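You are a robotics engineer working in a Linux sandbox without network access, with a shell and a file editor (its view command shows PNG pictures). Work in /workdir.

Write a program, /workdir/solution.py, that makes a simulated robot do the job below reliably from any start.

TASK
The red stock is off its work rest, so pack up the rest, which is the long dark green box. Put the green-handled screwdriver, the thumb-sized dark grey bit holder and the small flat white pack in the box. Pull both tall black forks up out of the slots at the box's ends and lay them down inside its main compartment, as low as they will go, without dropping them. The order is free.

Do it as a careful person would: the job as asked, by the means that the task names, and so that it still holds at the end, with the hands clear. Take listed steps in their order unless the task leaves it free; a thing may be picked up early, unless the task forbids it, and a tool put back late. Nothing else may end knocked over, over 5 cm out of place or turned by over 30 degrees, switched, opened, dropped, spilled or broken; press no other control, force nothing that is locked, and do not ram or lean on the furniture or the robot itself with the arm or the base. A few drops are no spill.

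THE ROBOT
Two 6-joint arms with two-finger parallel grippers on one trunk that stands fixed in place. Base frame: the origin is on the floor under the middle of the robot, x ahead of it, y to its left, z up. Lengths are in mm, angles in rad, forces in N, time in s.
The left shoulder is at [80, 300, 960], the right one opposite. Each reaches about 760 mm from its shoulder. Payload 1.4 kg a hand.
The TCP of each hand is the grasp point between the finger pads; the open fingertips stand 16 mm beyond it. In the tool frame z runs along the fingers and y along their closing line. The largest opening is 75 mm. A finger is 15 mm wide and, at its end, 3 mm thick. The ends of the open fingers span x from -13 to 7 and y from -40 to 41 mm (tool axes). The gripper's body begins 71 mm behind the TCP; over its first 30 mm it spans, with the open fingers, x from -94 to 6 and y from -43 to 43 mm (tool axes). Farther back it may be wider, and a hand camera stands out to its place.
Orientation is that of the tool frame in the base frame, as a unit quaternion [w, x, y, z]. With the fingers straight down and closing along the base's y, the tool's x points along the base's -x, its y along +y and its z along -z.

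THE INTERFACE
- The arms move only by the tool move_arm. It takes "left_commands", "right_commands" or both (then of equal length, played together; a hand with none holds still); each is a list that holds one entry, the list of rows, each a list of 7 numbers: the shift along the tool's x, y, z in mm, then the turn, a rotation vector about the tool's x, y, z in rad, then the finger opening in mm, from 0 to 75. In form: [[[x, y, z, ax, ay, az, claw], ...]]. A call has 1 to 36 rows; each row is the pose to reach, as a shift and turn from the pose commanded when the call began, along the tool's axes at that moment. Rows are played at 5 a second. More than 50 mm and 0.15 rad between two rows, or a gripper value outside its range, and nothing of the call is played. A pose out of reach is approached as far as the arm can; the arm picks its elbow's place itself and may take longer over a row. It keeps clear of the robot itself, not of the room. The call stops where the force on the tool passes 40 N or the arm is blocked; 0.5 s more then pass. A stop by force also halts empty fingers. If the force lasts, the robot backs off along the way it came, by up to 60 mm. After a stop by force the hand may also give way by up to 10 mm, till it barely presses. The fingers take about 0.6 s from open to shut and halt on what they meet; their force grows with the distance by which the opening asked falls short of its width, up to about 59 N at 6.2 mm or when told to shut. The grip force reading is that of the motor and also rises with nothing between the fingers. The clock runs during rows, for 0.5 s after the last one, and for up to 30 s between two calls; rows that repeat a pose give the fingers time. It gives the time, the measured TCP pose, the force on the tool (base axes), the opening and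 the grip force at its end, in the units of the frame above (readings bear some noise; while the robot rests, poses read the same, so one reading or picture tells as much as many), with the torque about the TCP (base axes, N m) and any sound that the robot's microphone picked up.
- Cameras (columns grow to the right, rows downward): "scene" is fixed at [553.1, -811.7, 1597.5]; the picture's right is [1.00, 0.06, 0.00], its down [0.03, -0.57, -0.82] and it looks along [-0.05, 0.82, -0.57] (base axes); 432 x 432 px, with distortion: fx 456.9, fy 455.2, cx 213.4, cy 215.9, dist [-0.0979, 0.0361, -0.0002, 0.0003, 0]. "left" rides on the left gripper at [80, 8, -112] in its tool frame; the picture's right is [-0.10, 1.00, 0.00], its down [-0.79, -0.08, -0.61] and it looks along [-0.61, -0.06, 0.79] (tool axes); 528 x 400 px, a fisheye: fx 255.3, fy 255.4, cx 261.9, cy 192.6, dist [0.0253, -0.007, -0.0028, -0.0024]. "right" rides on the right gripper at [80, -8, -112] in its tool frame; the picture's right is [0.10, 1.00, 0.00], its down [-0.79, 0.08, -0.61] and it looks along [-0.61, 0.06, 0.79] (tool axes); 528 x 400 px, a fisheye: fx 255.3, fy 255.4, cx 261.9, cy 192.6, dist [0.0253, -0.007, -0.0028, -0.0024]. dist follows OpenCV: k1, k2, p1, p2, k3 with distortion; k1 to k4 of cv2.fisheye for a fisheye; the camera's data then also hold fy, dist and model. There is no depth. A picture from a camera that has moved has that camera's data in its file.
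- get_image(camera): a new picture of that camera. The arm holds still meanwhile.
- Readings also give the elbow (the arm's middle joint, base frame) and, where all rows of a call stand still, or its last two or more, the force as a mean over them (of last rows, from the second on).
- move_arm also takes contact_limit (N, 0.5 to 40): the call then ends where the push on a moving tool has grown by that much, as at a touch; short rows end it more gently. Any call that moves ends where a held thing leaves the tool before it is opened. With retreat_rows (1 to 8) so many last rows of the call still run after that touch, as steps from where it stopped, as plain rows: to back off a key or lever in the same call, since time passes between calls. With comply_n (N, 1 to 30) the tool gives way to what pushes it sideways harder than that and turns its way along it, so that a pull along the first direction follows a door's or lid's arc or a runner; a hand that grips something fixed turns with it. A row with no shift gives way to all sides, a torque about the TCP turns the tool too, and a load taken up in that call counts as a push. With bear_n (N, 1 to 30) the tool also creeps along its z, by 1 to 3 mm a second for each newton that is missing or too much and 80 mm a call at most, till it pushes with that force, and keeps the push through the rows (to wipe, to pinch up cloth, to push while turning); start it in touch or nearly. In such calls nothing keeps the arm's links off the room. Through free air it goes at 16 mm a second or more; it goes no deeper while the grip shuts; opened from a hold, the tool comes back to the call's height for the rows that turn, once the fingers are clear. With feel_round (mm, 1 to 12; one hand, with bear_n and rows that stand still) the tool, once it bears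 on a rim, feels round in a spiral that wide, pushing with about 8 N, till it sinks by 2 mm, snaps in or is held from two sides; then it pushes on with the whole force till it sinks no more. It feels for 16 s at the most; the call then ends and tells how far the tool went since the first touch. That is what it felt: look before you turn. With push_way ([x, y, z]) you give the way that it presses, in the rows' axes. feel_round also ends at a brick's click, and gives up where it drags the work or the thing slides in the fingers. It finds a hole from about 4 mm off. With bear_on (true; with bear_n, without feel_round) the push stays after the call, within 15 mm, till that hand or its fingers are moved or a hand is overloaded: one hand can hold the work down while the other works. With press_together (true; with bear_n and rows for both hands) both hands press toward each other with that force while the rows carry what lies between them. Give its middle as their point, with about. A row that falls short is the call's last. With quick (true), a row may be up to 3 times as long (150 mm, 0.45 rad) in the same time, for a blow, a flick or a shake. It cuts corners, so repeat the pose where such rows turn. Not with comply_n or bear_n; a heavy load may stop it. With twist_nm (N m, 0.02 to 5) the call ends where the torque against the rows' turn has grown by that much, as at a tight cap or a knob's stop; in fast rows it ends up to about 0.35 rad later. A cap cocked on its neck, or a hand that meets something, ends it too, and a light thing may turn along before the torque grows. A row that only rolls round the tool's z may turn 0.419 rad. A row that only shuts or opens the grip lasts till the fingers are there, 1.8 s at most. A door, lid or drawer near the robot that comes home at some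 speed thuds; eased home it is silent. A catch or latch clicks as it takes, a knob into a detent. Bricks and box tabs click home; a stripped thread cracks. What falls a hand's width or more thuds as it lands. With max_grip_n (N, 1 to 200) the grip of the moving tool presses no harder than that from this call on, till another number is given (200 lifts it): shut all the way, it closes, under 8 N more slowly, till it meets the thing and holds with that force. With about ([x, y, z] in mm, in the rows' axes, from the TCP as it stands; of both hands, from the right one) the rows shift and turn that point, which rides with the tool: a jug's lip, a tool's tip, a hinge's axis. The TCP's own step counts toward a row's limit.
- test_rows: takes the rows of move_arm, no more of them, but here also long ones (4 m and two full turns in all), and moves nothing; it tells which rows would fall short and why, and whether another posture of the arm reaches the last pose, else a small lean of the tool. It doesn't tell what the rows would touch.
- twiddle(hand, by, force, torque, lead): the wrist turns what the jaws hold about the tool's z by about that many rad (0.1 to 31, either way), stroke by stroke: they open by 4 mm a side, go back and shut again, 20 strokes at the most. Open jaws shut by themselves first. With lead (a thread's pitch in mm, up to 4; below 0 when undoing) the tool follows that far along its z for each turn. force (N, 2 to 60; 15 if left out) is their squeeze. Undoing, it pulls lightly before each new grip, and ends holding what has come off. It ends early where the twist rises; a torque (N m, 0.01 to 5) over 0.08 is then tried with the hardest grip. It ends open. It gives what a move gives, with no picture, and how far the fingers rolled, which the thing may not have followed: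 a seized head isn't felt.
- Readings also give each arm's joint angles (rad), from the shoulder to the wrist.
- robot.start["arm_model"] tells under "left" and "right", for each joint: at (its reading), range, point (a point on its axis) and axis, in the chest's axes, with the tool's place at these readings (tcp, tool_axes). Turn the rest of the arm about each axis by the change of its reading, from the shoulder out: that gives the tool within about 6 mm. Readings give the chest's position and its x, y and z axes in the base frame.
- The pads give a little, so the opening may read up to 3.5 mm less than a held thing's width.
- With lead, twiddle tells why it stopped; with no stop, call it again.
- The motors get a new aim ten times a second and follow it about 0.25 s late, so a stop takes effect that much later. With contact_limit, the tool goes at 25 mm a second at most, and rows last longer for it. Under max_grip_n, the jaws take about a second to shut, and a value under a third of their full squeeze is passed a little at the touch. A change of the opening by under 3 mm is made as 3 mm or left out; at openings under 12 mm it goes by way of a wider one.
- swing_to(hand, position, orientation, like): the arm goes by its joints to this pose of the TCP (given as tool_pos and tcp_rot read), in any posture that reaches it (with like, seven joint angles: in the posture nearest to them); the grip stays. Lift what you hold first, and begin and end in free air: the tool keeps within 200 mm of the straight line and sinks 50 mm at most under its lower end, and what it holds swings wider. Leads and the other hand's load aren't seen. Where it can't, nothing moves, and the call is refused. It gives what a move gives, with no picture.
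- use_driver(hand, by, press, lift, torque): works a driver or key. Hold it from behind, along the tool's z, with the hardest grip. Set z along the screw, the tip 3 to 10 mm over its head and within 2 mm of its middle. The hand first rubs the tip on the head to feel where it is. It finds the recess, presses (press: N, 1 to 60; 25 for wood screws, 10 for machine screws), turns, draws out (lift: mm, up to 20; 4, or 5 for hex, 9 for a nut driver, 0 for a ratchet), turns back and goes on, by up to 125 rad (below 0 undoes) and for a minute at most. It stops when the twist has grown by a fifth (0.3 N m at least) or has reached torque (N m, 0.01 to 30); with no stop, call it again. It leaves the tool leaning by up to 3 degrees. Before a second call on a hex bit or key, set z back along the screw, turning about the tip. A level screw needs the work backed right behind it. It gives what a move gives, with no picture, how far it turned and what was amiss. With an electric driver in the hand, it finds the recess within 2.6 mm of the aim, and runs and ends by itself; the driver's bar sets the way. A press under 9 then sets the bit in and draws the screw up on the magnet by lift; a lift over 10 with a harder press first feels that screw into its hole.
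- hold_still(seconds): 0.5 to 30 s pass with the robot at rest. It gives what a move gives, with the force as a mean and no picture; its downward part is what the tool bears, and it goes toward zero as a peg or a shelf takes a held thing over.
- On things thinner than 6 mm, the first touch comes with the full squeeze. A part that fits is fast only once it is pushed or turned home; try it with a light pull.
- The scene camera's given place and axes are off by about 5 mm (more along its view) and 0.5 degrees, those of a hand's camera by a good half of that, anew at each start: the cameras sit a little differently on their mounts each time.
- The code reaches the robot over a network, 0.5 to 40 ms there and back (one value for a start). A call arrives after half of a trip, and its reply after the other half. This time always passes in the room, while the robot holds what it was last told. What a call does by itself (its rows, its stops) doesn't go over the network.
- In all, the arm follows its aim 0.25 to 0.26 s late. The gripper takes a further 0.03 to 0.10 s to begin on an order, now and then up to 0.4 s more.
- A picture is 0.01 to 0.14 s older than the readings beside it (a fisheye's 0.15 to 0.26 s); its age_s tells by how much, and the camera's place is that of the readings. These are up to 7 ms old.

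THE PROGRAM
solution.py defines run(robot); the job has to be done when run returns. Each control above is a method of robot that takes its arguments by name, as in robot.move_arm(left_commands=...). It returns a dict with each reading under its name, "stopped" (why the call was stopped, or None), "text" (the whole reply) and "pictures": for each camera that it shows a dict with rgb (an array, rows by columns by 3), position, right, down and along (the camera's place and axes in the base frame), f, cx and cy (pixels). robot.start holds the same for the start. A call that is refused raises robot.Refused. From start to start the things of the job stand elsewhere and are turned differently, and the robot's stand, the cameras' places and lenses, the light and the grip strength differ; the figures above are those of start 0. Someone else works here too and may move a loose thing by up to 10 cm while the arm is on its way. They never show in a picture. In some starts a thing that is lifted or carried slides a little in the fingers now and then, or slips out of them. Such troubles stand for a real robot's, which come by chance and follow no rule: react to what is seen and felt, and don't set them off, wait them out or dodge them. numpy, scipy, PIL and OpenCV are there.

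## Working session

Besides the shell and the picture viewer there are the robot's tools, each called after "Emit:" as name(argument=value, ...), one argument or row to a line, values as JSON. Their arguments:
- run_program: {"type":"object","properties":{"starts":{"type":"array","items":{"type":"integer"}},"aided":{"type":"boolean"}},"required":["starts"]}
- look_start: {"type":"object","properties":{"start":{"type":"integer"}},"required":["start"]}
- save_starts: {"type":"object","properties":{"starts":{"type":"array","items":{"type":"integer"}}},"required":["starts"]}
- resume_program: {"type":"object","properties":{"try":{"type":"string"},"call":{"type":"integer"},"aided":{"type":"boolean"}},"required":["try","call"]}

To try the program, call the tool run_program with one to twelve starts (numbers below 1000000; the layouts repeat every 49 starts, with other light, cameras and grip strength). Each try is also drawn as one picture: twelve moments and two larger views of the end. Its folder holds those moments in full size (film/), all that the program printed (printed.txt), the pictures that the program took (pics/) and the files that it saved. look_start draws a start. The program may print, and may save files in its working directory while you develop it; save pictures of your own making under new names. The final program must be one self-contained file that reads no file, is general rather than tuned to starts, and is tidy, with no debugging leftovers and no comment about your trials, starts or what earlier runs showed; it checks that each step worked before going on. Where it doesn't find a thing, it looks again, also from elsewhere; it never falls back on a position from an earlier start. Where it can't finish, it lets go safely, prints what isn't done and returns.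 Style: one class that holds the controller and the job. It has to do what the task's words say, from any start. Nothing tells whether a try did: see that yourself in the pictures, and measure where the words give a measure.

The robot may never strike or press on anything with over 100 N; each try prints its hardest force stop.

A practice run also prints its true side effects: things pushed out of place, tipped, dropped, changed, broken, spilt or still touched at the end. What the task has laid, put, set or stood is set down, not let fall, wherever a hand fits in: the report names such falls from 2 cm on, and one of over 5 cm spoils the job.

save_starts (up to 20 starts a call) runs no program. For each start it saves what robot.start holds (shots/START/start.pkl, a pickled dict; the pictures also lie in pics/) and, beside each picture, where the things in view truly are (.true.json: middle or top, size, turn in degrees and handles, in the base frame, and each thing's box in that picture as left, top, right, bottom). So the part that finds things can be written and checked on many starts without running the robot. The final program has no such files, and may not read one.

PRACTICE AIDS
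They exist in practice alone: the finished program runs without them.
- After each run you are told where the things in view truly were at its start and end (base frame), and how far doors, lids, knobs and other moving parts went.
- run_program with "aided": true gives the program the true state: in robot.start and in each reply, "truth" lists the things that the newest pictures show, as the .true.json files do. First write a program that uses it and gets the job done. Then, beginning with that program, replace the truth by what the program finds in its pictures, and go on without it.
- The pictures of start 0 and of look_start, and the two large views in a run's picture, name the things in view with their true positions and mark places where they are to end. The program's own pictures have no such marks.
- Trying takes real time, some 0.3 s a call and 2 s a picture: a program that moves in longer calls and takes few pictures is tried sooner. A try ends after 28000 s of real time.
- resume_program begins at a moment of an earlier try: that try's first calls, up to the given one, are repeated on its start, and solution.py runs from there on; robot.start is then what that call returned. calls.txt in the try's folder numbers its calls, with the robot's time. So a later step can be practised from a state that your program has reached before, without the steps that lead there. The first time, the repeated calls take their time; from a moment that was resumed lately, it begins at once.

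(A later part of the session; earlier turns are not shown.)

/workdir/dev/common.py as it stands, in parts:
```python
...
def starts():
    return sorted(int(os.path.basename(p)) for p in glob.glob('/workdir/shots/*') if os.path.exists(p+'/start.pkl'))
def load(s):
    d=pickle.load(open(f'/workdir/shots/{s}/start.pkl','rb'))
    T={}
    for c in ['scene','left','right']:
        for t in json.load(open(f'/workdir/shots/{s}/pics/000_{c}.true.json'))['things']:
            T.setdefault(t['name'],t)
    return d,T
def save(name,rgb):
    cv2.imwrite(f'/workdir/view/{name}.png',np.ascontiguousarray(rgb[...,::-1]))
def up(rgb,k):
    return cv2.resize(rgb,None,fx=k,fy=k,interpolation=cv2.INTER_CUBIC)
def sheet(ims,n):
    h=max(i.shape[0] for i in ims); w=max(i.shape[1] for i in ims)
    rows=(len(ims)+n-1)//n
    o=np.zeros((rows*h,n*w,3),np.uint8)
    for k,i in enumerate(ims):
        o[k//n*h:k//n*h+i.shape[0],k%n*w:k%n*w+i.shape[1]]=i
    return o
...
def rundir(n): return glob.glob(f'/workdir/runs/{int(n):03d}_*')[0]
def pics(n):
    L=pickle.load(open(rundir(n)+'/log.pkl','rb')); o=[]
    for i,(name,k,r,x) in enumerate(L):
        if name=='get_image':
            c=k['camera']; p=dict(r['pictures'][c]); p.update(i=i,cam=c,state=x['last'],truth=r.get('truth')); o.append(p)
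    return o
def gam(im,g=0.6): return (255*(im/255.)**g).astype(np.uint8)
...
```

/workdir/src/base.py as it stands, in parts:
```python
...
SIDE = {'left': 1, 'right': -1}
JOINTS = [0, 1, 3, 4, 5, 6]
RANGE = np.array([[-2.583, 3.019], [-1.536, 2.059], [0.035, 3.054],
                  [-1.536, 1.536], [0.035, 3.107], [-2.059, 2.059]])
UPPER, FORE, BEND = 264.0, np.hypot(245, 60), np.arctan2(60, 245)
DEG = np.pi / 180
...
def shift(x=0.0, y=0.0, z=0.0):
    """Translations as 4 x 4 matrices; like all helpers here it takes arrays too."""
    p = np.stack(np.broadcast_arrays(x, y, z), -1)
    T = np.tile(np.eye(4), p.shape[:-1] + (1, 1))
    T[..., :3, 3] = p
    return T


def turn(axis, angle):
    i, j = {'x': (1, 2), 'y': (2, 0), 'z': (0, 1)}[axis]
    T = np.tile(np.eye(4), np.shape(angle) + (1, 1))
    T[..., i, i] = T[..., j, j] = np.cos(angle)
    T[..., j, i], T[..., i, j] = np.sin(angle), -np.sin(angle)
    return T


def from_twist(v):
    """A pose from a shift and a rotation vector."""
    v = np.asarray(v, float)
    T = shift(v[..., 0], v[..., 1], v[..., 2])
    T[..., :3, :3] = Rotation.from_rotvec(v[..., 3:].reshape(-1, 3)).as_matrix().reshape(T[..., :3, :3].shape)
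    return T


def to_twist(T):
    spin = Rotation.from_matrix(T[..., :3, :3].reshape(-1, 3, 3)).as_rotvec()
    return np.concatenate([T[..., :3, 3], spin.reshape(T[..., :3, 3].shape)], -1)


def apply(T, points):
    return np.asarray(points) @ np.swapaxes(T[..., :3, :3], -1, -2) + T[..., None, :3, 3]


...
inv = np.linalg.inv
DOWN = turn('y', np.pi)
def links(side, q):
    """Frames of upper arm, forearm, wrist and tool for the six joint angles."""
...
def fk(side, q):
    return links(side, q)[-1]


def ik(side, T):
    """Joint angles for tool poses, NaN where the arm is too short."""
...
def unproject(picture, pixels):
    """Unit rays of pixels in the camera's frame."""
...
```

```bash
cd /workdir/dev; cat > t2.py <<'E'
from cal import *
V,M,x=pickle.load(open('cal6.pkl','rb'))
for v in V: print(v['i'],v['cam'],to_twist(v['mount'])*[1,1,1,57.3,57.3,57.3],v['age_s'],v['state']['chest position'],v['state']['time'])
for s in range(3,12):
    d,_=load(s)
    print(s,d['chest position'],d['chest axes'],[ (np.array(d[h+'_tool_pos'])-fk(SIDE[h],np.array(d[h+'_joint angles'])[JOINTS])[:3,3]) for h in SIDE])
L=pickle.load(open(rundir(6)+'/log.pkl','rb'))
for i in (11,12,13,14): print(L[i][2]['text'][-300:] , len(list(L[i][1].values())[0][0]))
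A={p['i']:p for p in pics(6)}
save('a',sheet([up(gam(A[i]['rgb'],0.7),1.5) for i in (12,14)],2))
E
python3 t2.py; sed -n 8,16p ../runs/006*/calls.txt
```

```text
2 right [  79.9   -8.3 -111.6  -30.4  -27.8   81.2] 0.192 [-0.0, -0.2, 960.1] 2.4
5 right [  80.3   -8.1 -111.9  -30.5  -27.7   81.1] 0.205 [-0.0, -0.2, 960.1] 4.9
7 right [  80.3   -8.2 -111.7  -30.4  -27.7   81.3] 0.188 [-0.0, -0.2, 960.1] 6.4
9 right [  79.8   -7.9 -111.5  -30.6  -27.8   81.1] 0.207 [-0.0, -0.2, 960.1] 10.1
12 right [  80.    -7.5 -112.3  -30.6  -27.8   81.2] 0.198 [-0.0, -0.2, 960.1] 12.1
14 right [  79.6   -7.7 -111.8  -30.5  -27.9   81.2] 0.18 [-0.0, -0.2, 960.1] 13.8
16 right [  80.    -8.  -111.9  -30.5  -27.7   81.2] 0.188 [-0.0, -0.2, 960.1] 20.5
19 right [  80.2   -7.8 -111.7  -30.6  -27.7   81.2] 0.203 [-0.0, -0.2, 960.1] 22.2
21 right [  80.3   -7.8 -112.4  -30.5  -27.7   81.2] 0.208 [-0.0, -0.2, 960.1] 24.0
23 right [  80.    -8.3 -111.9  -30.5  -27.7   81.3] 0.203 [-0.0, -0.2, 960.1] 28.1
26 right [  79.8   -7.8 -111.7  -30.5  -27.7   81.2] 0.194 [-0.0, -0.2, 960.1] 30.2
28 right [  80.5   -8.4 -111.8  -30.5  -27.7   81.1] 0.204 [-0.0, -0.2, 960.1] 33.8
30 right [  79.9   -8.4 -111.9  -30.5  -27.8   81.2] 0.18 [-0.0, -0.2, 960.1] 37.7
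33 left [  78.7    8.9 -110.8  -28.4  -31.5   91.9] 0.219 [-0.0, -0.2, 960.1] 39.6
35 left [  79.     9.3 -111.3  -28.3  -31.4   91.9] 0.232 [-0.0, -0.2, 960.1] 41.9
37 left [  79.4   10.1 -111.2  -28.4  -31.4   91.8] 0.247 [-0.0, -0.2, 960.1] 43.6
40 left [  78.7    7.3 -110.9  -28.4  -31.3   91.9] 0.22 [-0.0, -0.2, 960.1] 47.4
42 left [  78.7    6.8 -110.9  -28.4  -31.4   91.9] 0.235 [-0.0, -0.2, 960.1] 49.1
44 left [  81.8    8.2 -110.8  -28.4  -31.5   91.8] 0.233 [-0.0, -0.2, 960.1] 55.9
47 left [  82.     8.8 -112.4  -28.4  -31.4   91.9] 0.235 [-0.0, -0.2, 960.1] 57.6
49 left [  79.5    9.5 -111.2  -28.2  -31.4   91.9] 0.221 [-0.0, -0.2, 960.1] 61.3
51 left [  79.3    9.1 -110.9  -28.3  -31.3   91.8] 0.226 [-0.0, -0.2, 960.1] 63.0
54 left [  81.1    9.1 -111.3  -28.5  -31.5   91.8] 0.246 [-0.0, -0.2, 960.1] 66.6
56 left [  78.5    9.1 -110.8  -28.4  -31.4   91.9] 0.241 [-0.0, -0.2, 960.1] 70.7
58 left [  81.     9.  -112.2  -28.4  -31.5   91.8] 0.225 [-0.0, -0.2, 960.1] 75.4
3 [-0.1, -0.2, 959.9] [[1.0, 0.0, 0.0], [0.0, 1.0, 0.0], [0.0, 0.0, 1.0]] [array([ 0.4, -0. , -0. ]), array([-0.2,  0.1,  0.1])]
4 [0.1, 0.2, 960.0] [[1.0, 0.0, 0.0], [0.0, 1.0, 0.0], [0.0, 0.0, 1.0]] [array([-0.1,  0.1, -0.1]), array([ 0.2,  0.1, -0.1])]
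5 [0.0, -0.1, 959.9] [[1.0, 0.0, 0.0], [0.0, 1.0, 0.0], [0.0, 0.0, 1.0]] [array([-0.2,  0. , -0.1]), array([-0.1,  0.2, -0. ])]
6 [-0.0, 0.0, 960.1] [[1.0, 0.0, 0.0], [0.0, 1.0, 0.0], [0.0, 0.0, 1.0]] [array([-0.3, -0. ,  0.3]), array([-0.1,  0.1, -0. ])]
7 [0.1, -0.2, 960.0] [[1.0, 0.0, 0.0], [0.0, 1.0, 0.0], [0.0, 0.0, 1.0]] [array([0.2, 0.2, 0. ]), array([ 0.2,  0.1, -0.1])]
8 [0.2, -0.1, 960.0] [[1.0, 0.0, 0.0], [0.0, 1.0, 0.0], [0.0, 0.0, 1.0]] [array([-0. , -0.1, -0.2]), array([-0. ,  0.1, -0.1])]
9 [-0.0, -0.1, 959.9] [[1.0, 0.0, 0.0], [0.0, 1.0, 0.0], [0.0, 0.0, 1.0]] [array([-0.2, -0.4, -0.5]), array([ 0.1, -0.4,  0. ])]
10 [-0.1, -0.0, 959.9] [[1.0, 0.0, 0.0], [0.0, 1.0, 0.0], [0.0, 0.0, 1.0]] [array([-0.2,  0.1,  0. ]), array([ 0.2, -0. ,  0.1])]
11 [0.0, 0.1, 959.9] [[1.0, 0.0, 0.0], [0.0, 1.0, 0.0], [0.0, 0.0, 1.0]] [array([-0.1, -0. , -0.2]), array([-0.1, -0.2,  0. ])]
p_width: 74.9
right_grip_force: 0.1
right_joint angles: [0.3, 0.801, 0.0, 0.471, 1.297, 1.936, 1.597]
right_elbow: [260.0, -238.0, 1144.1]
right joints allow a turn about the tool's z of: [0.349, 0.0]
chest position: [-0.0, -0.2, 960.1]
chest axes: [[1.0, 0.0, 0.0], [0.0, 1.0, 0.0], [0.0, 0.0, 1.0]] 6
taken 1
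idth: 74.9
right_grip_force: 0.0
right_joint angles: [0.124, 0.665, 0.0, 0.712, 1.152, 1.52, 1.66]
right_elbow: [240.9, -277.0, 1167.9]
right joints allow a turn about the tool's z of: [0.349, -0.349]
chest position: [-0.0, -0.2, 960.1]
chest axes: [[1.0, 0.0, 0.0], [0.0, 1.0, 0.0], [0.0, 0.0, 1.0]] 6
taken 1
8 10.1 s move_arm
9 10.1 s get_image
10 10.1 s get_image
11 12.1 s move_arm
12 12.1 s get_image
13 13.8 s move_arm
14 13.8 s get_image
15 20.5 s move_arm
16 20.5 s get_image
```

View /workdir/view/a.png

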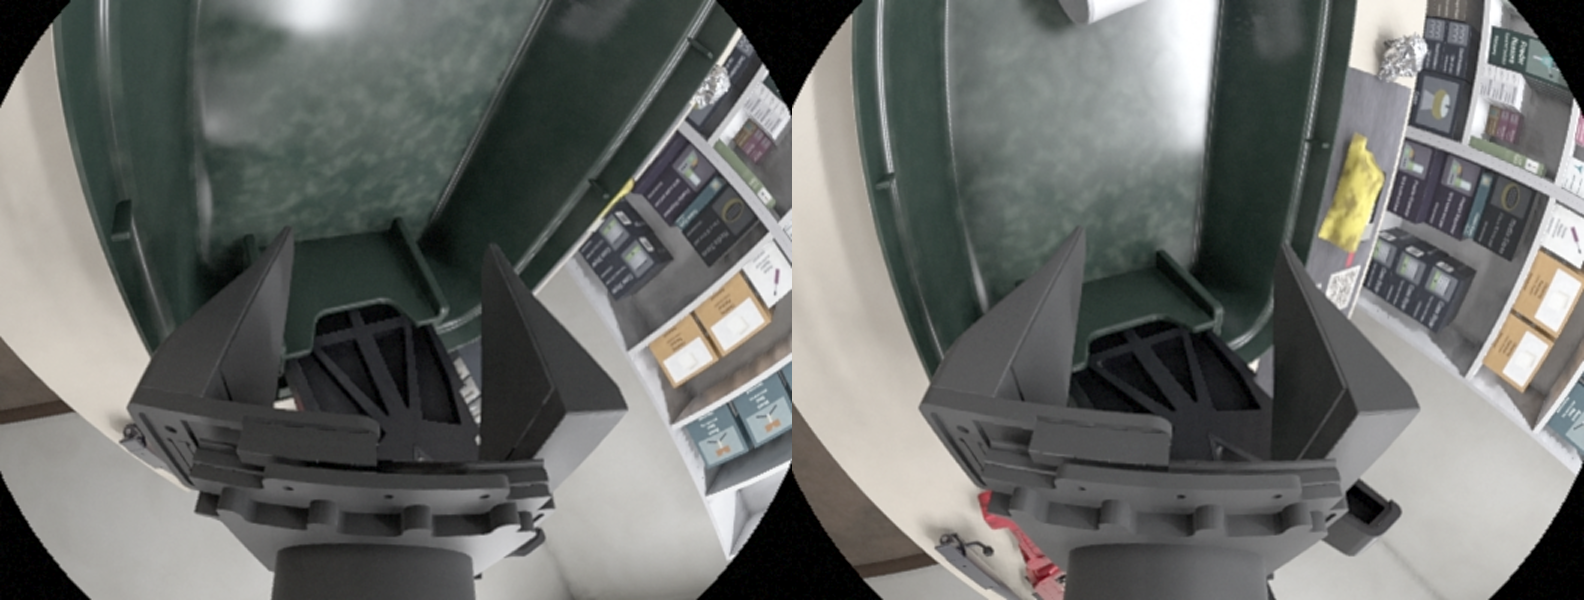

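```bash
cd /workdir/dev
cat > t3.py <<'E'
from cal import *
V,M,x=pickle.load(open('cal6.pkl','rb'))
v=[v for v in V if v['i']==12][0]; C=v['mount']
for name,uv in dict(tipR=(493,245),outR=(627,407),baseRin=(485,452),baseR2=(560,470),tipL=(289,228),outL=(129,408),baseLin=(268,405)).items():
    r=C[:3,:3]@unproject(v,np.array(uv)/1.5); o=C[:3,3]
    print(name,[o+r*(xx-o[0])/r[0] for xx in (7,0,-13)],'y=37.5',o+r*(np.sign(r[1])*37.5-o[1])/r[1])
import collections
print(collections.Counter(tuple(load(s)[1]['green range box']['centre'][:2]) for s in starts() if s<49))
A=[p for p in pics(6) if p['cam']=='scene']; print([p['i'] for p in A])
save('a',sheet([up(gam(p['rgb'],0.6)[20:380,60:400],2) for p in A[1:7]],3))
E
python3 t3.py
```

```text
tipR [array([ 7. , 39.6, 15.9]), array([ 0. , 44.1, 28.2]), array([-13. ,  52.5,  51. ])] y=37.5 [10.2 37.5 10.3]
outR [array([  7. ,  63.4, -62. ]), array([  0. ,  70.2, -57.2]), array([-13. ,  82.8, -48.3])] y=37.5 [ 33.6  37.5 -80.4]
baseRin [array([  7. ,  19.7, -73.1]), array([  0. ,  22.3, -69.3]), array([-13. ,  27.1, -62.3])] y=37.5 [-40.9  37.5 -47.3]
baseR2 [array([  7. ,  36.8, -78.6]), array([  0. ,  41. , -75.3]), array([-13. ,  48.9, -69.3])] y=37.5 [  5.8  37.5 -78. ]
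tipL [array([  7. , -40.9,  15.9]), array([  0. , -44.1,  28.2]), array([-13. , -50.1,  51. ])] y=37.5 [ 14.4 -37.5   2.8]
outL [array([  7. , -63. , -71.2]), array([  0. , -68.3, -67.3]), array([-13. , -78.2, -60. ])] y=37.5 [ 40.6 -37.5 -90.1]
baseLin [array([  7. , -28.9, -64. ]), array([  0. , -30.9, -59.4]), array([-13. , -34.7, -50.8])] y=37.5 [-22.4 -37.5 -44.6]
Counter({(680.0, 110.0): 18, (630.0, -40.0): 11, (680.0, -90.0): 6, (680.0, 160.0): 4, (630.0, 60.0): 4, (630.0, 110.0): 3, (680.0, 10.0): 2})
[3, 10, 17, 24, 31, 38, 45, 52, 59, 63, 67, 71, 75, 79, 83]
```

View /workdir/view/a.png

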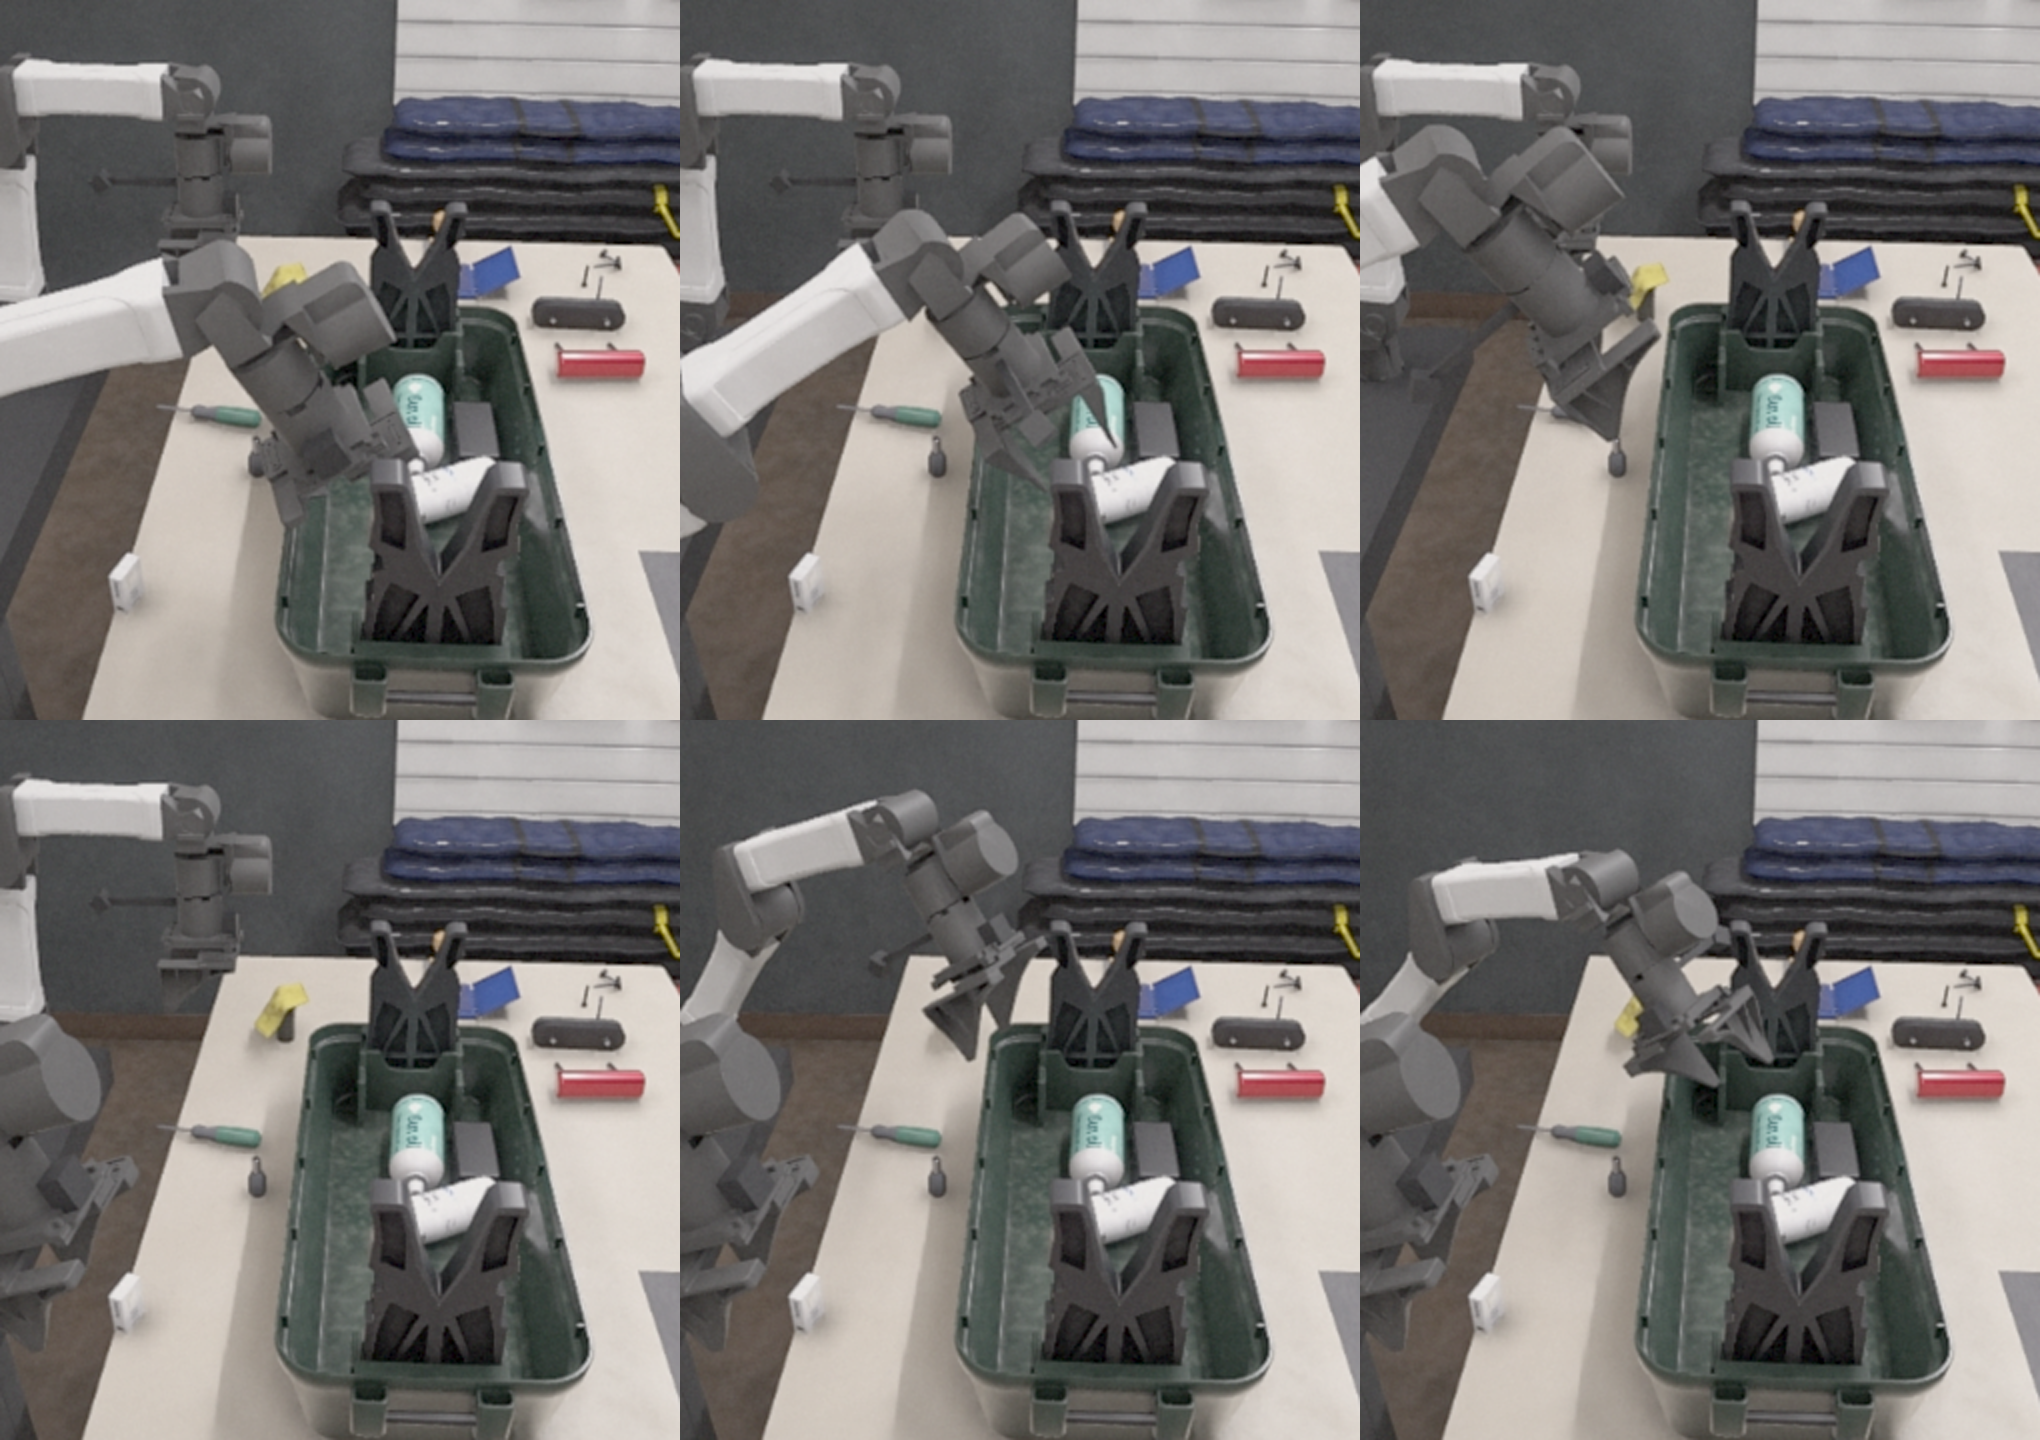

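```bash
cd /workdir/src; cat > model.py <<'E'


def along(corners, step=10.0, closed=True):
    """Points at even steps along a polygon or polyline."""
    c = np.asarray(corners, float)
    ends = zip(c, np.roll(c, -1, 0) if closed else c[1:])
    return np.concatenate([np.linspace(a, b, int(np.linalg.norm(b - a) / step) + 1, endpoint=False)
                           for a, b in ends] + [c[-1:]] * (not closed))


def rounded(x, y, half_x, half_y, radius):
    """Signed distance from a rectangle with round corners."""
    a, b = abs(x) - half_x + radius, abs(y) - half_y + radius
    return np.hypot(np.maximum(a, 0), np.maximum(b, 0)) + np.minimum(np.maximum(a, b), 0) - radius


def block_distance(T, half, points):
    d = abs((points - T[:3, 3]) @ T[:3, :3]) - half
    return np.linalg.norm(np.maximum(d, 0), axis=-1) + np.minimum(d.max(-1), 0)


# The hand in the tool frame. A finger's y is counted from its pad.
FINGER = np.concatenate([
    along([(7, 0, 16), (-13, 0, 16), (-55, 0, -45), (-80, 0, -64), (7, 0, -66)], 14),
    along([(7, 3, 16), (-13, 3, 16), (-55, 12, -45), (-80, 12, -66), (-40, 20, -66), (7, 26, -66)], 10),
    along([(-13, 3, 16), (-30, 22, -66)], 12, False)])
PALM = np.concatenate([along([(7, 43, z), (-94, 43, z), (-94, -43, z), (7, -43, z)], 18) for z in (-71, -101)])
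BALLS = [(3, x, 0, -112, 14) for x in range(0, 70, 16)] + [(3, 84, 0, -114, 24)]
BALLS += [(3, -44, 0, z, 33) for z in (-120, -145, -170)]
BALLS += [(2, 0, 0, 0, 46), (2, 0, 0, -45, 44), (2, 45, 0, -74, 40), (2, 75, 0, -74, 40)]
BALLS += [(1, x, 0, 60, 40) for x in range(20, 220, 40)] + [(0, 0, 0, z, 45) for z in range(60, 290, 50)]
BALLS = np.array(BALLS, float)

# The box about the middle of its base: x across, y along it.
FLOOR, LEDGE, RIM = 12.0, 98.0, 115.0


def box_height(x, y):
    inner = rounded(x, y, 98, 258, 22)
    height = np.interp(inner, [0, 18, 27, 27.1], [FLOOR, LEDGE, LEDGE, RIM])
    holder = (abs(x + 2) < 66) & ((y < -238) | (y > 233))
    ribs = (abs(abs(x + 2) - 61.5) < 4.5) & ((y < -224) | (y > 195))
    height = np.where(holder | ribs, np.maximum(height, 103), height)
    handles = (abs(x) < 62) & (abs(y) < 310)
    return np.where(rounded(x, y, 133, 292, 50) < 0, height, RIM * handles)


# Half outlines of the forks: across, and up from the foot.
FORK_THICK = 25.0
FORKS = {
    'wide fork': [(54, 0), (56, 55), (55, 150), (46, 170), (52, 185), (55, 218), (36, 218), (23, 171), (0, 131)],
    'narrow fork': [(54, 0), (56, 55), (52, 112), (47, 116), (47, 140), (39, 146), (39, 158), (51, 169), (47, 195),
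                    (52, 225), (50, 231), (25, 231), (17, 172), (0, 135)]}
E
cd ../dev; cat > study.py <<'E'
import sys,time; sys.path.insert(0,'../src')
exec(open('../src/base.py').read()+open('../src/model.py').read())
np.set_printoptions(precision=1,suppress=True,linewidth=200)
CELL=2.5; LO=np.array([-200,-370,0.]); SH=(160,296,76)
def world(extra=None):
    x,y=np.meshgrid(*[LO[i]+CELL*np.arange(SH[i]) for i in (0,1)],indexing='ij'); H=box_height(x,y)
    for c,yaw,l0,l1,r in (((18,-3),26,-52,76,26),((4,116),87,-69,69,30.5),((4,116),87,-88,0,9)):
        a=np.array([np.cos(yaw*DEG),np.sin(yaw*DEG)]); s=(x-c[0])*a[0]+(y-c[1])*a[1]; t=-(x-c[0])*a[1]+(y-c[1])*a[0]
        H=np.where((s>l0)&(s<l1)&(abs(t)<r),np.maximum(H,12+(30.5 if r==9 else r)+np.sqrt(np.maximum(r*r-t*t,0))),H)
    z=CELL*np.arange(SH[2]); solid=z<H[...,None]
    return (ndimage.distance_transform_edt(~solid)-ndimage.distance_transform_edt(solid)+solid-0.5).astype(np.float32)*CELL
SDF=world()
def dist(P):
    g=(P-LO)/CELL; c=np.clip(g,0,np.array(SH)-1)
    d=ndimage.map_coordinates(SDF,np.moveaxis(c,-1,0),order=1)
    return np.minimum(np.hypot(np.maximum(d,0),CELL*np.linalg.norm(g-c,axis=-1))+np.minimum(d,0),P[...,2])
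def hand(g): return np.concatenate([PALM,FINGER+[0,g/2,0],(FINGER+[0,g/2,0])*[1,-1,1]])
def check(side,B,T,g,blocks=()):
    q=ik(side,B@T); bad=np.isnan(q).any(-1); q=np.nan_to_num(q)
    lim=np.minimum(q-RANGE[:,0],RANGE[:,1]-q); lim[...,2]=np.minimum(lim[...,2],(q[...,2]-BEND-15*DEG))
    L=inv(B)@np.stack(links(side,q),-3); L[...,3,:,:]=T
    C=(L[...,BALLS[:,0].astype(int),:3,:]@np.c_[BALLS[:,1:4],np.ones(len(BALLS))][...,None])[...,0]
    P=np.concatenate([apply(T,hand(g)),C],-2); d=dist(P)
    for b in blocks: d=np.minimum(d,block_distance(*b,P))
    d[...,-len(BALLS):]-=BALLS[:,4]
    return d.min(-1),np.where(bad,-60,lim.min(-1)/DEG-5)
def search(score,lo,hi,n=300,rounds=14,seed=0):
    rng=np.random.default_rng(seed); lo,hi=np.array(lo,float),np.array(hi,float)
    X=rng.uniform(lo,hi,(4*n,len(lo))); S=score(X)
    for _ in range(rounds):
        k=np.argsort(-S)[:n//8]; X,S=X[k],S[k]
        N=np.clip(X[rng.integers(len(X)//2,size=n)]+0.8*(X[rng.integers(len(X),size=n)]-X[rng.integers(len(X),size=n)])+rng.normal(size=(n,len(lo)))*(hi-lo)*.01,lo,hi)
        X,S=np.r_[X,N],np.r_[S,score(N)]
    return X[S.argmax()],S.max()
def fork_pts(name):
    h=np.array(FORKS[name],float); o=along(np.r_[h,h[-2::-1]*[-1,1]],12)
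    return np.concatenate([np.c_[o[:,0],np.full(len(o),s*12.5),o[:,1]] for s in (-1,1)])
def study(bx,by,side,name,way,base,pull,verbose=False):
    B=shift(bx,by,900); L=FORKS[name][-3][1]; ys=253 if name[0]=='w' else -260
    S=shift(-2,ys,50); FP=fork_pts(name)
    rest=shift(-2,-237 if way>0 else -237+L,base+12.5)@turn('x',-way*np.pi/2)
    blocks=[] if base>20 else [(shift(-2,-260 if ys>0 else 253,165),np.array([56,12.5,116]))]
    floor=[(shift(-2,-128,24.5),np.array([56,109,12.5]))] if base>20 else []
    def score(X,show=False):
        u,w,d,p0,p2,u2,dy=X[:,:7].T
        G=shift(-w,0,u)@turn('y',-(90-d)*DEG)@DOWN
        tilt=lambda a:shift(54,0,base)@turn('y',a*DEG)@shift(-54,0,-base)@rest
        F1=shift(y=dy)@tilt(p0); T1=F1@G
        c1,m1=check(side,B,T1,25,blocks+floor)
        edge=apply(tilt(p2),np.c_[np.full(len(u),-55),np.full(len(u),way*12.5),u2][:,None])[:,0]
        T2=from_twist(np.c_[0*X[:,:3],X[:,7:10]*DEG])@T1; T2[:,:3,3]=edge; T2=T2@shift(3,-way*37.5,-16)
        c2,m2=check(side,B,T2,75,blocks+floor)
        T3=T2@shift(z=-25); c3,m3=check(side,B,T3,75,blocks+floor)
        cf=np.min([block_distance(*b,apply(F1,FP)).min(-1) for b in blocks],0) if blocks else 99+0*u
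        c=np.min([c1,c2,c3,cf],0); m=np.min([m1,m2,m3],0)
        gp=apply(G,PALM); body=np.maximum(abs(gp[...,0])-56,gp[...,2]-L)
        c=np.minimum(c,body.min(-1))
        if pull:
            c4,m4=check(side,B,S@G,75); c5,m5=check(side,B,shift(z=80)@S@G,25); c=np.min([c,c4,c5],0); m=np.min([m,m4,m5],0)
        if show: print(bx,by,side,name,way,base,'pull' if pull else 'hand','u,w,d,p0,p2,u2,dy,rot',X[0],'c %.1f m %.1f'%(c[0],m[0]),'drop %.0f'%(56*np.sin(p2[0]*DEG)+12.5*np.cos(p2[0]*DEG)-12.5),'tool z',T2[0,:3,2].round(2).tolist(),flush=True)
        return -p2+4*np.minimum(c-7,0)+2*np.minimum(m,0)-0.05*np.linalg.norm(X[:,7:10],axis=1)
    x,s=search(score,[70,20,-10,25,3,60,0,-25,-25,-25],[190,45,60,80,50,185,.1,25,25,25]); score(x[None],True)
if __name__=='__main__':
  for bx,by in ((680,110),(630,-40),(680,-90),(680,160),(680,10),(630,110)):
    study(bx,by,1,'wide fork',1,12,True)
    study(bx,by,-1,'narrow fork',1,37,True)
    study(bx,by,-1,'narrow fork',-1,45,True)
    study(bx,by,-1,'narrow fork',1,12,True)
    study(bx,by,1,'wide fork',1,37,True)
    print()
E
time python3 study.py
```

```text
680 110 1 wide fork 1 12 pull u,w,d,p0,p2,u2,dy,rot [177.7  45.   13.   42.4  20.9 178.6   0.1 -18.4  17.7  -7.9] c 7.1 m 0.7 drop 19 tool z [0.45, -0.53, -0.72]
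680 110 -1 narrow fork 1 37 pull u,w,d,p0,p2,u2,dy,rot [91.2 44.7  1.3 33.  15.2 60.2  0.1 14.9 19.2 23.5] c 6.4 m -0.1 drop 14 tool z [0.53, 0.44, -0.73]
680 110 -1 narrow fork -1 45 pull u,w,d,p0,p2,u2,dy,rot [107.8  37.5   6.8  33.9  12.  123.9   0.   17.3  22.3   7. ] c 7.4 m 0.3 drop 11 tool z [0.53, 0.4, -0.74]
680 110 -1 narrow fork 1 12 pull u,w,d,p0,p2,u2,dy,rot [70.6 44.9 -5.5 40.   3.8 60.   0.1  2.6 12.5  4.4] c -8.8 m 1.5 drop 4 tool z [0.6, 0.18, -0.78]
680 110 1 wide fork 1 37 pull u,w,d,p0,p2,u2,dy,rot [102.2  43.5  23.7  39.8  10.7 185.    0.1 -13.2  22.7  -3. ] c 7.3 m 1.8 drop 10 tool z [0.42, -0.58, -0.7]

630 -40 1 wide fork 1 12 pull u,w,d,p0,p2,u2,dy,rot [149.9  38.8  17.9  38.9  21.  184.9   0.1 -15.3  16.6 -19.6] c 7.0 m 0.4 drop 19 tool z [0.39, -0.67, -0.63]
630 -40 -1 narrow fork 1 37 pull u,w,d,p0,p2,u2,dy,rot [190.   39.5  -6.7  45.2   4.3  61.    0.1  -6.8  18.1  -0.1] c 7.0 m 16.6 drop 4 tool z [0.44, 0.02, -0.9]
630 -40 -1 narrow fork -1 45 pull u,w,d,p0,p2,u2,dy,rot [163.4  36.2  13.7  56.4   3.  121.8   0.   -0.6   5.1   1.1] c 7.1 m 0.8 drop 3 tool z [0.46, 0.24, -0.86]
630 -40 -1 narrow fork 1 12 pull u,w,d,p0,p2,u2,dy,rot [190.   43.9  -4.8  45.8   3.9  60.    0.1  -3.7  25.    3.6] c 7.1 m 2.1 drop 4 tool z [0.32, 0.06, -0.94]
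630 -40 1 wide fork 1 37 pull u,w,d,p0,p2,u2,dy,rot [168.2  30.9  22.9  40.8  10.5 183.2   0.1 -16.   18.5 -16.1] c 7.7 m 0.3 drop 10 tool z [0.34, -0.71, -0.61]

680 -90 1 wide fork 1 12 pull u,w,d,p0,p2,u2,dy,rot [190.   25.4   0.4  76.9   3.6 151.7   0.    0.4   2.2   0.1] c 7.1 m -60.0 drop 3 tool z [0.19, 0.0, -0.98]
680 -90 -1 narrow fork 1 37 pull u,w,d,p0,p2,u2,dy,rot [123.2  44.1   9.2  43.4   6.1  81.7   0.   13.3  18.2  19.3] c 7.2 m -0.0 drop 6 tool z [0.46, 0.23, -0.86]
680 -90 -1 narrow fork -1 45 pull u,w,d,p0,p2,u2,dy,rot [149.9  44.    2.9  49.3   3.  157.5   0.1   0.   12.2  -3.7] c 7.4 m 0.0 drop 3 tool z [0.48, 0.01, -0.88]
680 -90 -1 narrow fork 1 12 pull u,w,d,p0,p2,u2,dy,rot [155.3  36.5  11.1  41.6  17.1  95.8   0.1  16.1  19.4  25. ] c 7.4 m 0.6 drop 16 tool z [0.45, 0.29, -0.84]
680 -90 1 wide fork 1 37 pull u,w,d,p0,p2,u2,dy,rot [147.3  42.    4.   80.    3.8 103.    0.1   3.6   3.5  -0.3] c 7.1 m -60.0 drop 4 tool z [0.11, -0.01, -0.99]

680 160 1 wide fork 1 12 pull u,w,d,p0,p2,u2,dy,rot [ 86.9  34.3  17.1  38.4  18.2 173.    0.  -12.3  25.   -0.9] c 7.0 m -0.1 drop 17 tool z [0.44, -0.45, -0.78]
680 160 -1 narrow fork 1 37 pull u,w,d,p0,p2,u2,dy,rot [70.7 45.  -7.8 32.1  3.  62.3  0.  20.5 22.8 11.7] c -6.6 m -0.6 drop 3 tool z [0.52, 0.5, -0.69]
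680 160 -1 narrow fork -1 45 pull u,w,d,p0,p2,u2,dy,rot [146.5  40.2   5.5  38.9  16.6 144.7   0.1  13.9  10.7   9.1] c 7.1 m 0.0 drop 15 tool z [0.61, 0.37, -0.7]
680 160 -1 narrow fork 1 12 pull u,w,d,p0,p2,u2,dy,rot [70.  42.8 -4.9 32.1 10.6 60.   0.1 11.9 17.1  4.8] c -8.0 m -0.0 drop 10 tool z [0.64, 0.28, -0.72]
680 160 1 wide fork 1 37 pull u,w,d,p0,p2,u2,dy,rot [190.   20.4   7.1  43.    8.9 182.5   0.  -18.2  18.4  -9. ] c 7.1 m 0.0 drop 8 tool z [0.44, -0.45, -0.78]

680 10 1 wide fork 1 12 pull u,w,d,p0,p2,u2,dy,rot [162.3  42.7  18.5  38.4  29.1 179.7   0.  -22.3  11.3 -16.6] c 7.2 m 0.7 drop 26 tool z [0.48, -0.72, -0.51]
680 10 -1 narrow fork 1 37 pull u,w,d,p0,p2,u2,dy,rot [99.  34.1 13.  35.5  9.7 64.9  0.1 21.9 22.3 23. ] c 7.1 m 0.6 drop 9 tool z [0.49, 0.32, -0.81]
680 10 -1 narrow fork -1 45 pull u,w,d,p0,p2,u2,dy,rot [189.4  42.5  -2.4  38.    4.5 141.8   0.1  14.1  22.8   4. ] c 7.4 m 0.3 drop 4 tool z [0.48, 0.19, -0.85]
680 10 -1 narrow fork 1 12 pull u,w,d,p0,p2,u2,dy,rot [105.9  44.1   2.5  42.1  18.7  61.3   0.   14.4  16.5  22.8] c 7.5 m 0.4 drop 17 tool z [0.45, 0.39, -0.8]
680 10 1 wide fork 1 37 pull u,w,d,p0,p2,u2,dy,rot [187.   29.8  10.1  35.7  19.4 184.1   0.  -18.5  13.7 -16.2] c 7.3 m 0.8 drop 18 tool z [0.55, -0.57, -0.62]

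630 110 1 wide fork 1 12 pull u,w,d,p0,p2,u2,dy,rot [175.6  45.   23.2  50.8   6.  144.5   0.   -4.4  20.4  -1. ] c 7.0 m 3.6 drop 6 tool z [0.29, -0.46, -0.84]
630 110 -1 narrow fork 1 37 pull u,w,d,p0,p2,u2,dy,rot [93.  44.   1.7 37.3  5.5 60.   0.   9.5 25.  21.2] c 7.2 m 2.3 drop 5 tool z [0.41, 0.32, -0.85]
630 110 -1 narrow fork -1 45 pull u,w,d,p0,p2,u2,dy,rot [190.   41.6  19.   52.2   3.   79.5   0.    2.2  10.6   1.4] c 8.3 m 0.8 drop 3 tool z [0.42, 0.37, -0.83]
630 110 -1 narrow fork 1 12 pull u,w,d,p0,p2,u2,dy,rot [82.8 43.6  3.7 40.6 14.6 65.7  0.  11.4 22.4 24.5] c 7.3 m 0.2 drop 14 tool z [0.39, 0.34, -0.85]
630 110 1 wide fork 1 37 pull u,w,d,p0,p2,u2,dy,rot [190.   28.4   7.   51.3   5.  172.    0.1   0.3  12.3   1.2] c 7.4 m 1.5 drop 5 tool z [0.44, -0.11, -0.89]

real	0m46.328s
user	0m46.156s
sys	0m0.324s
```

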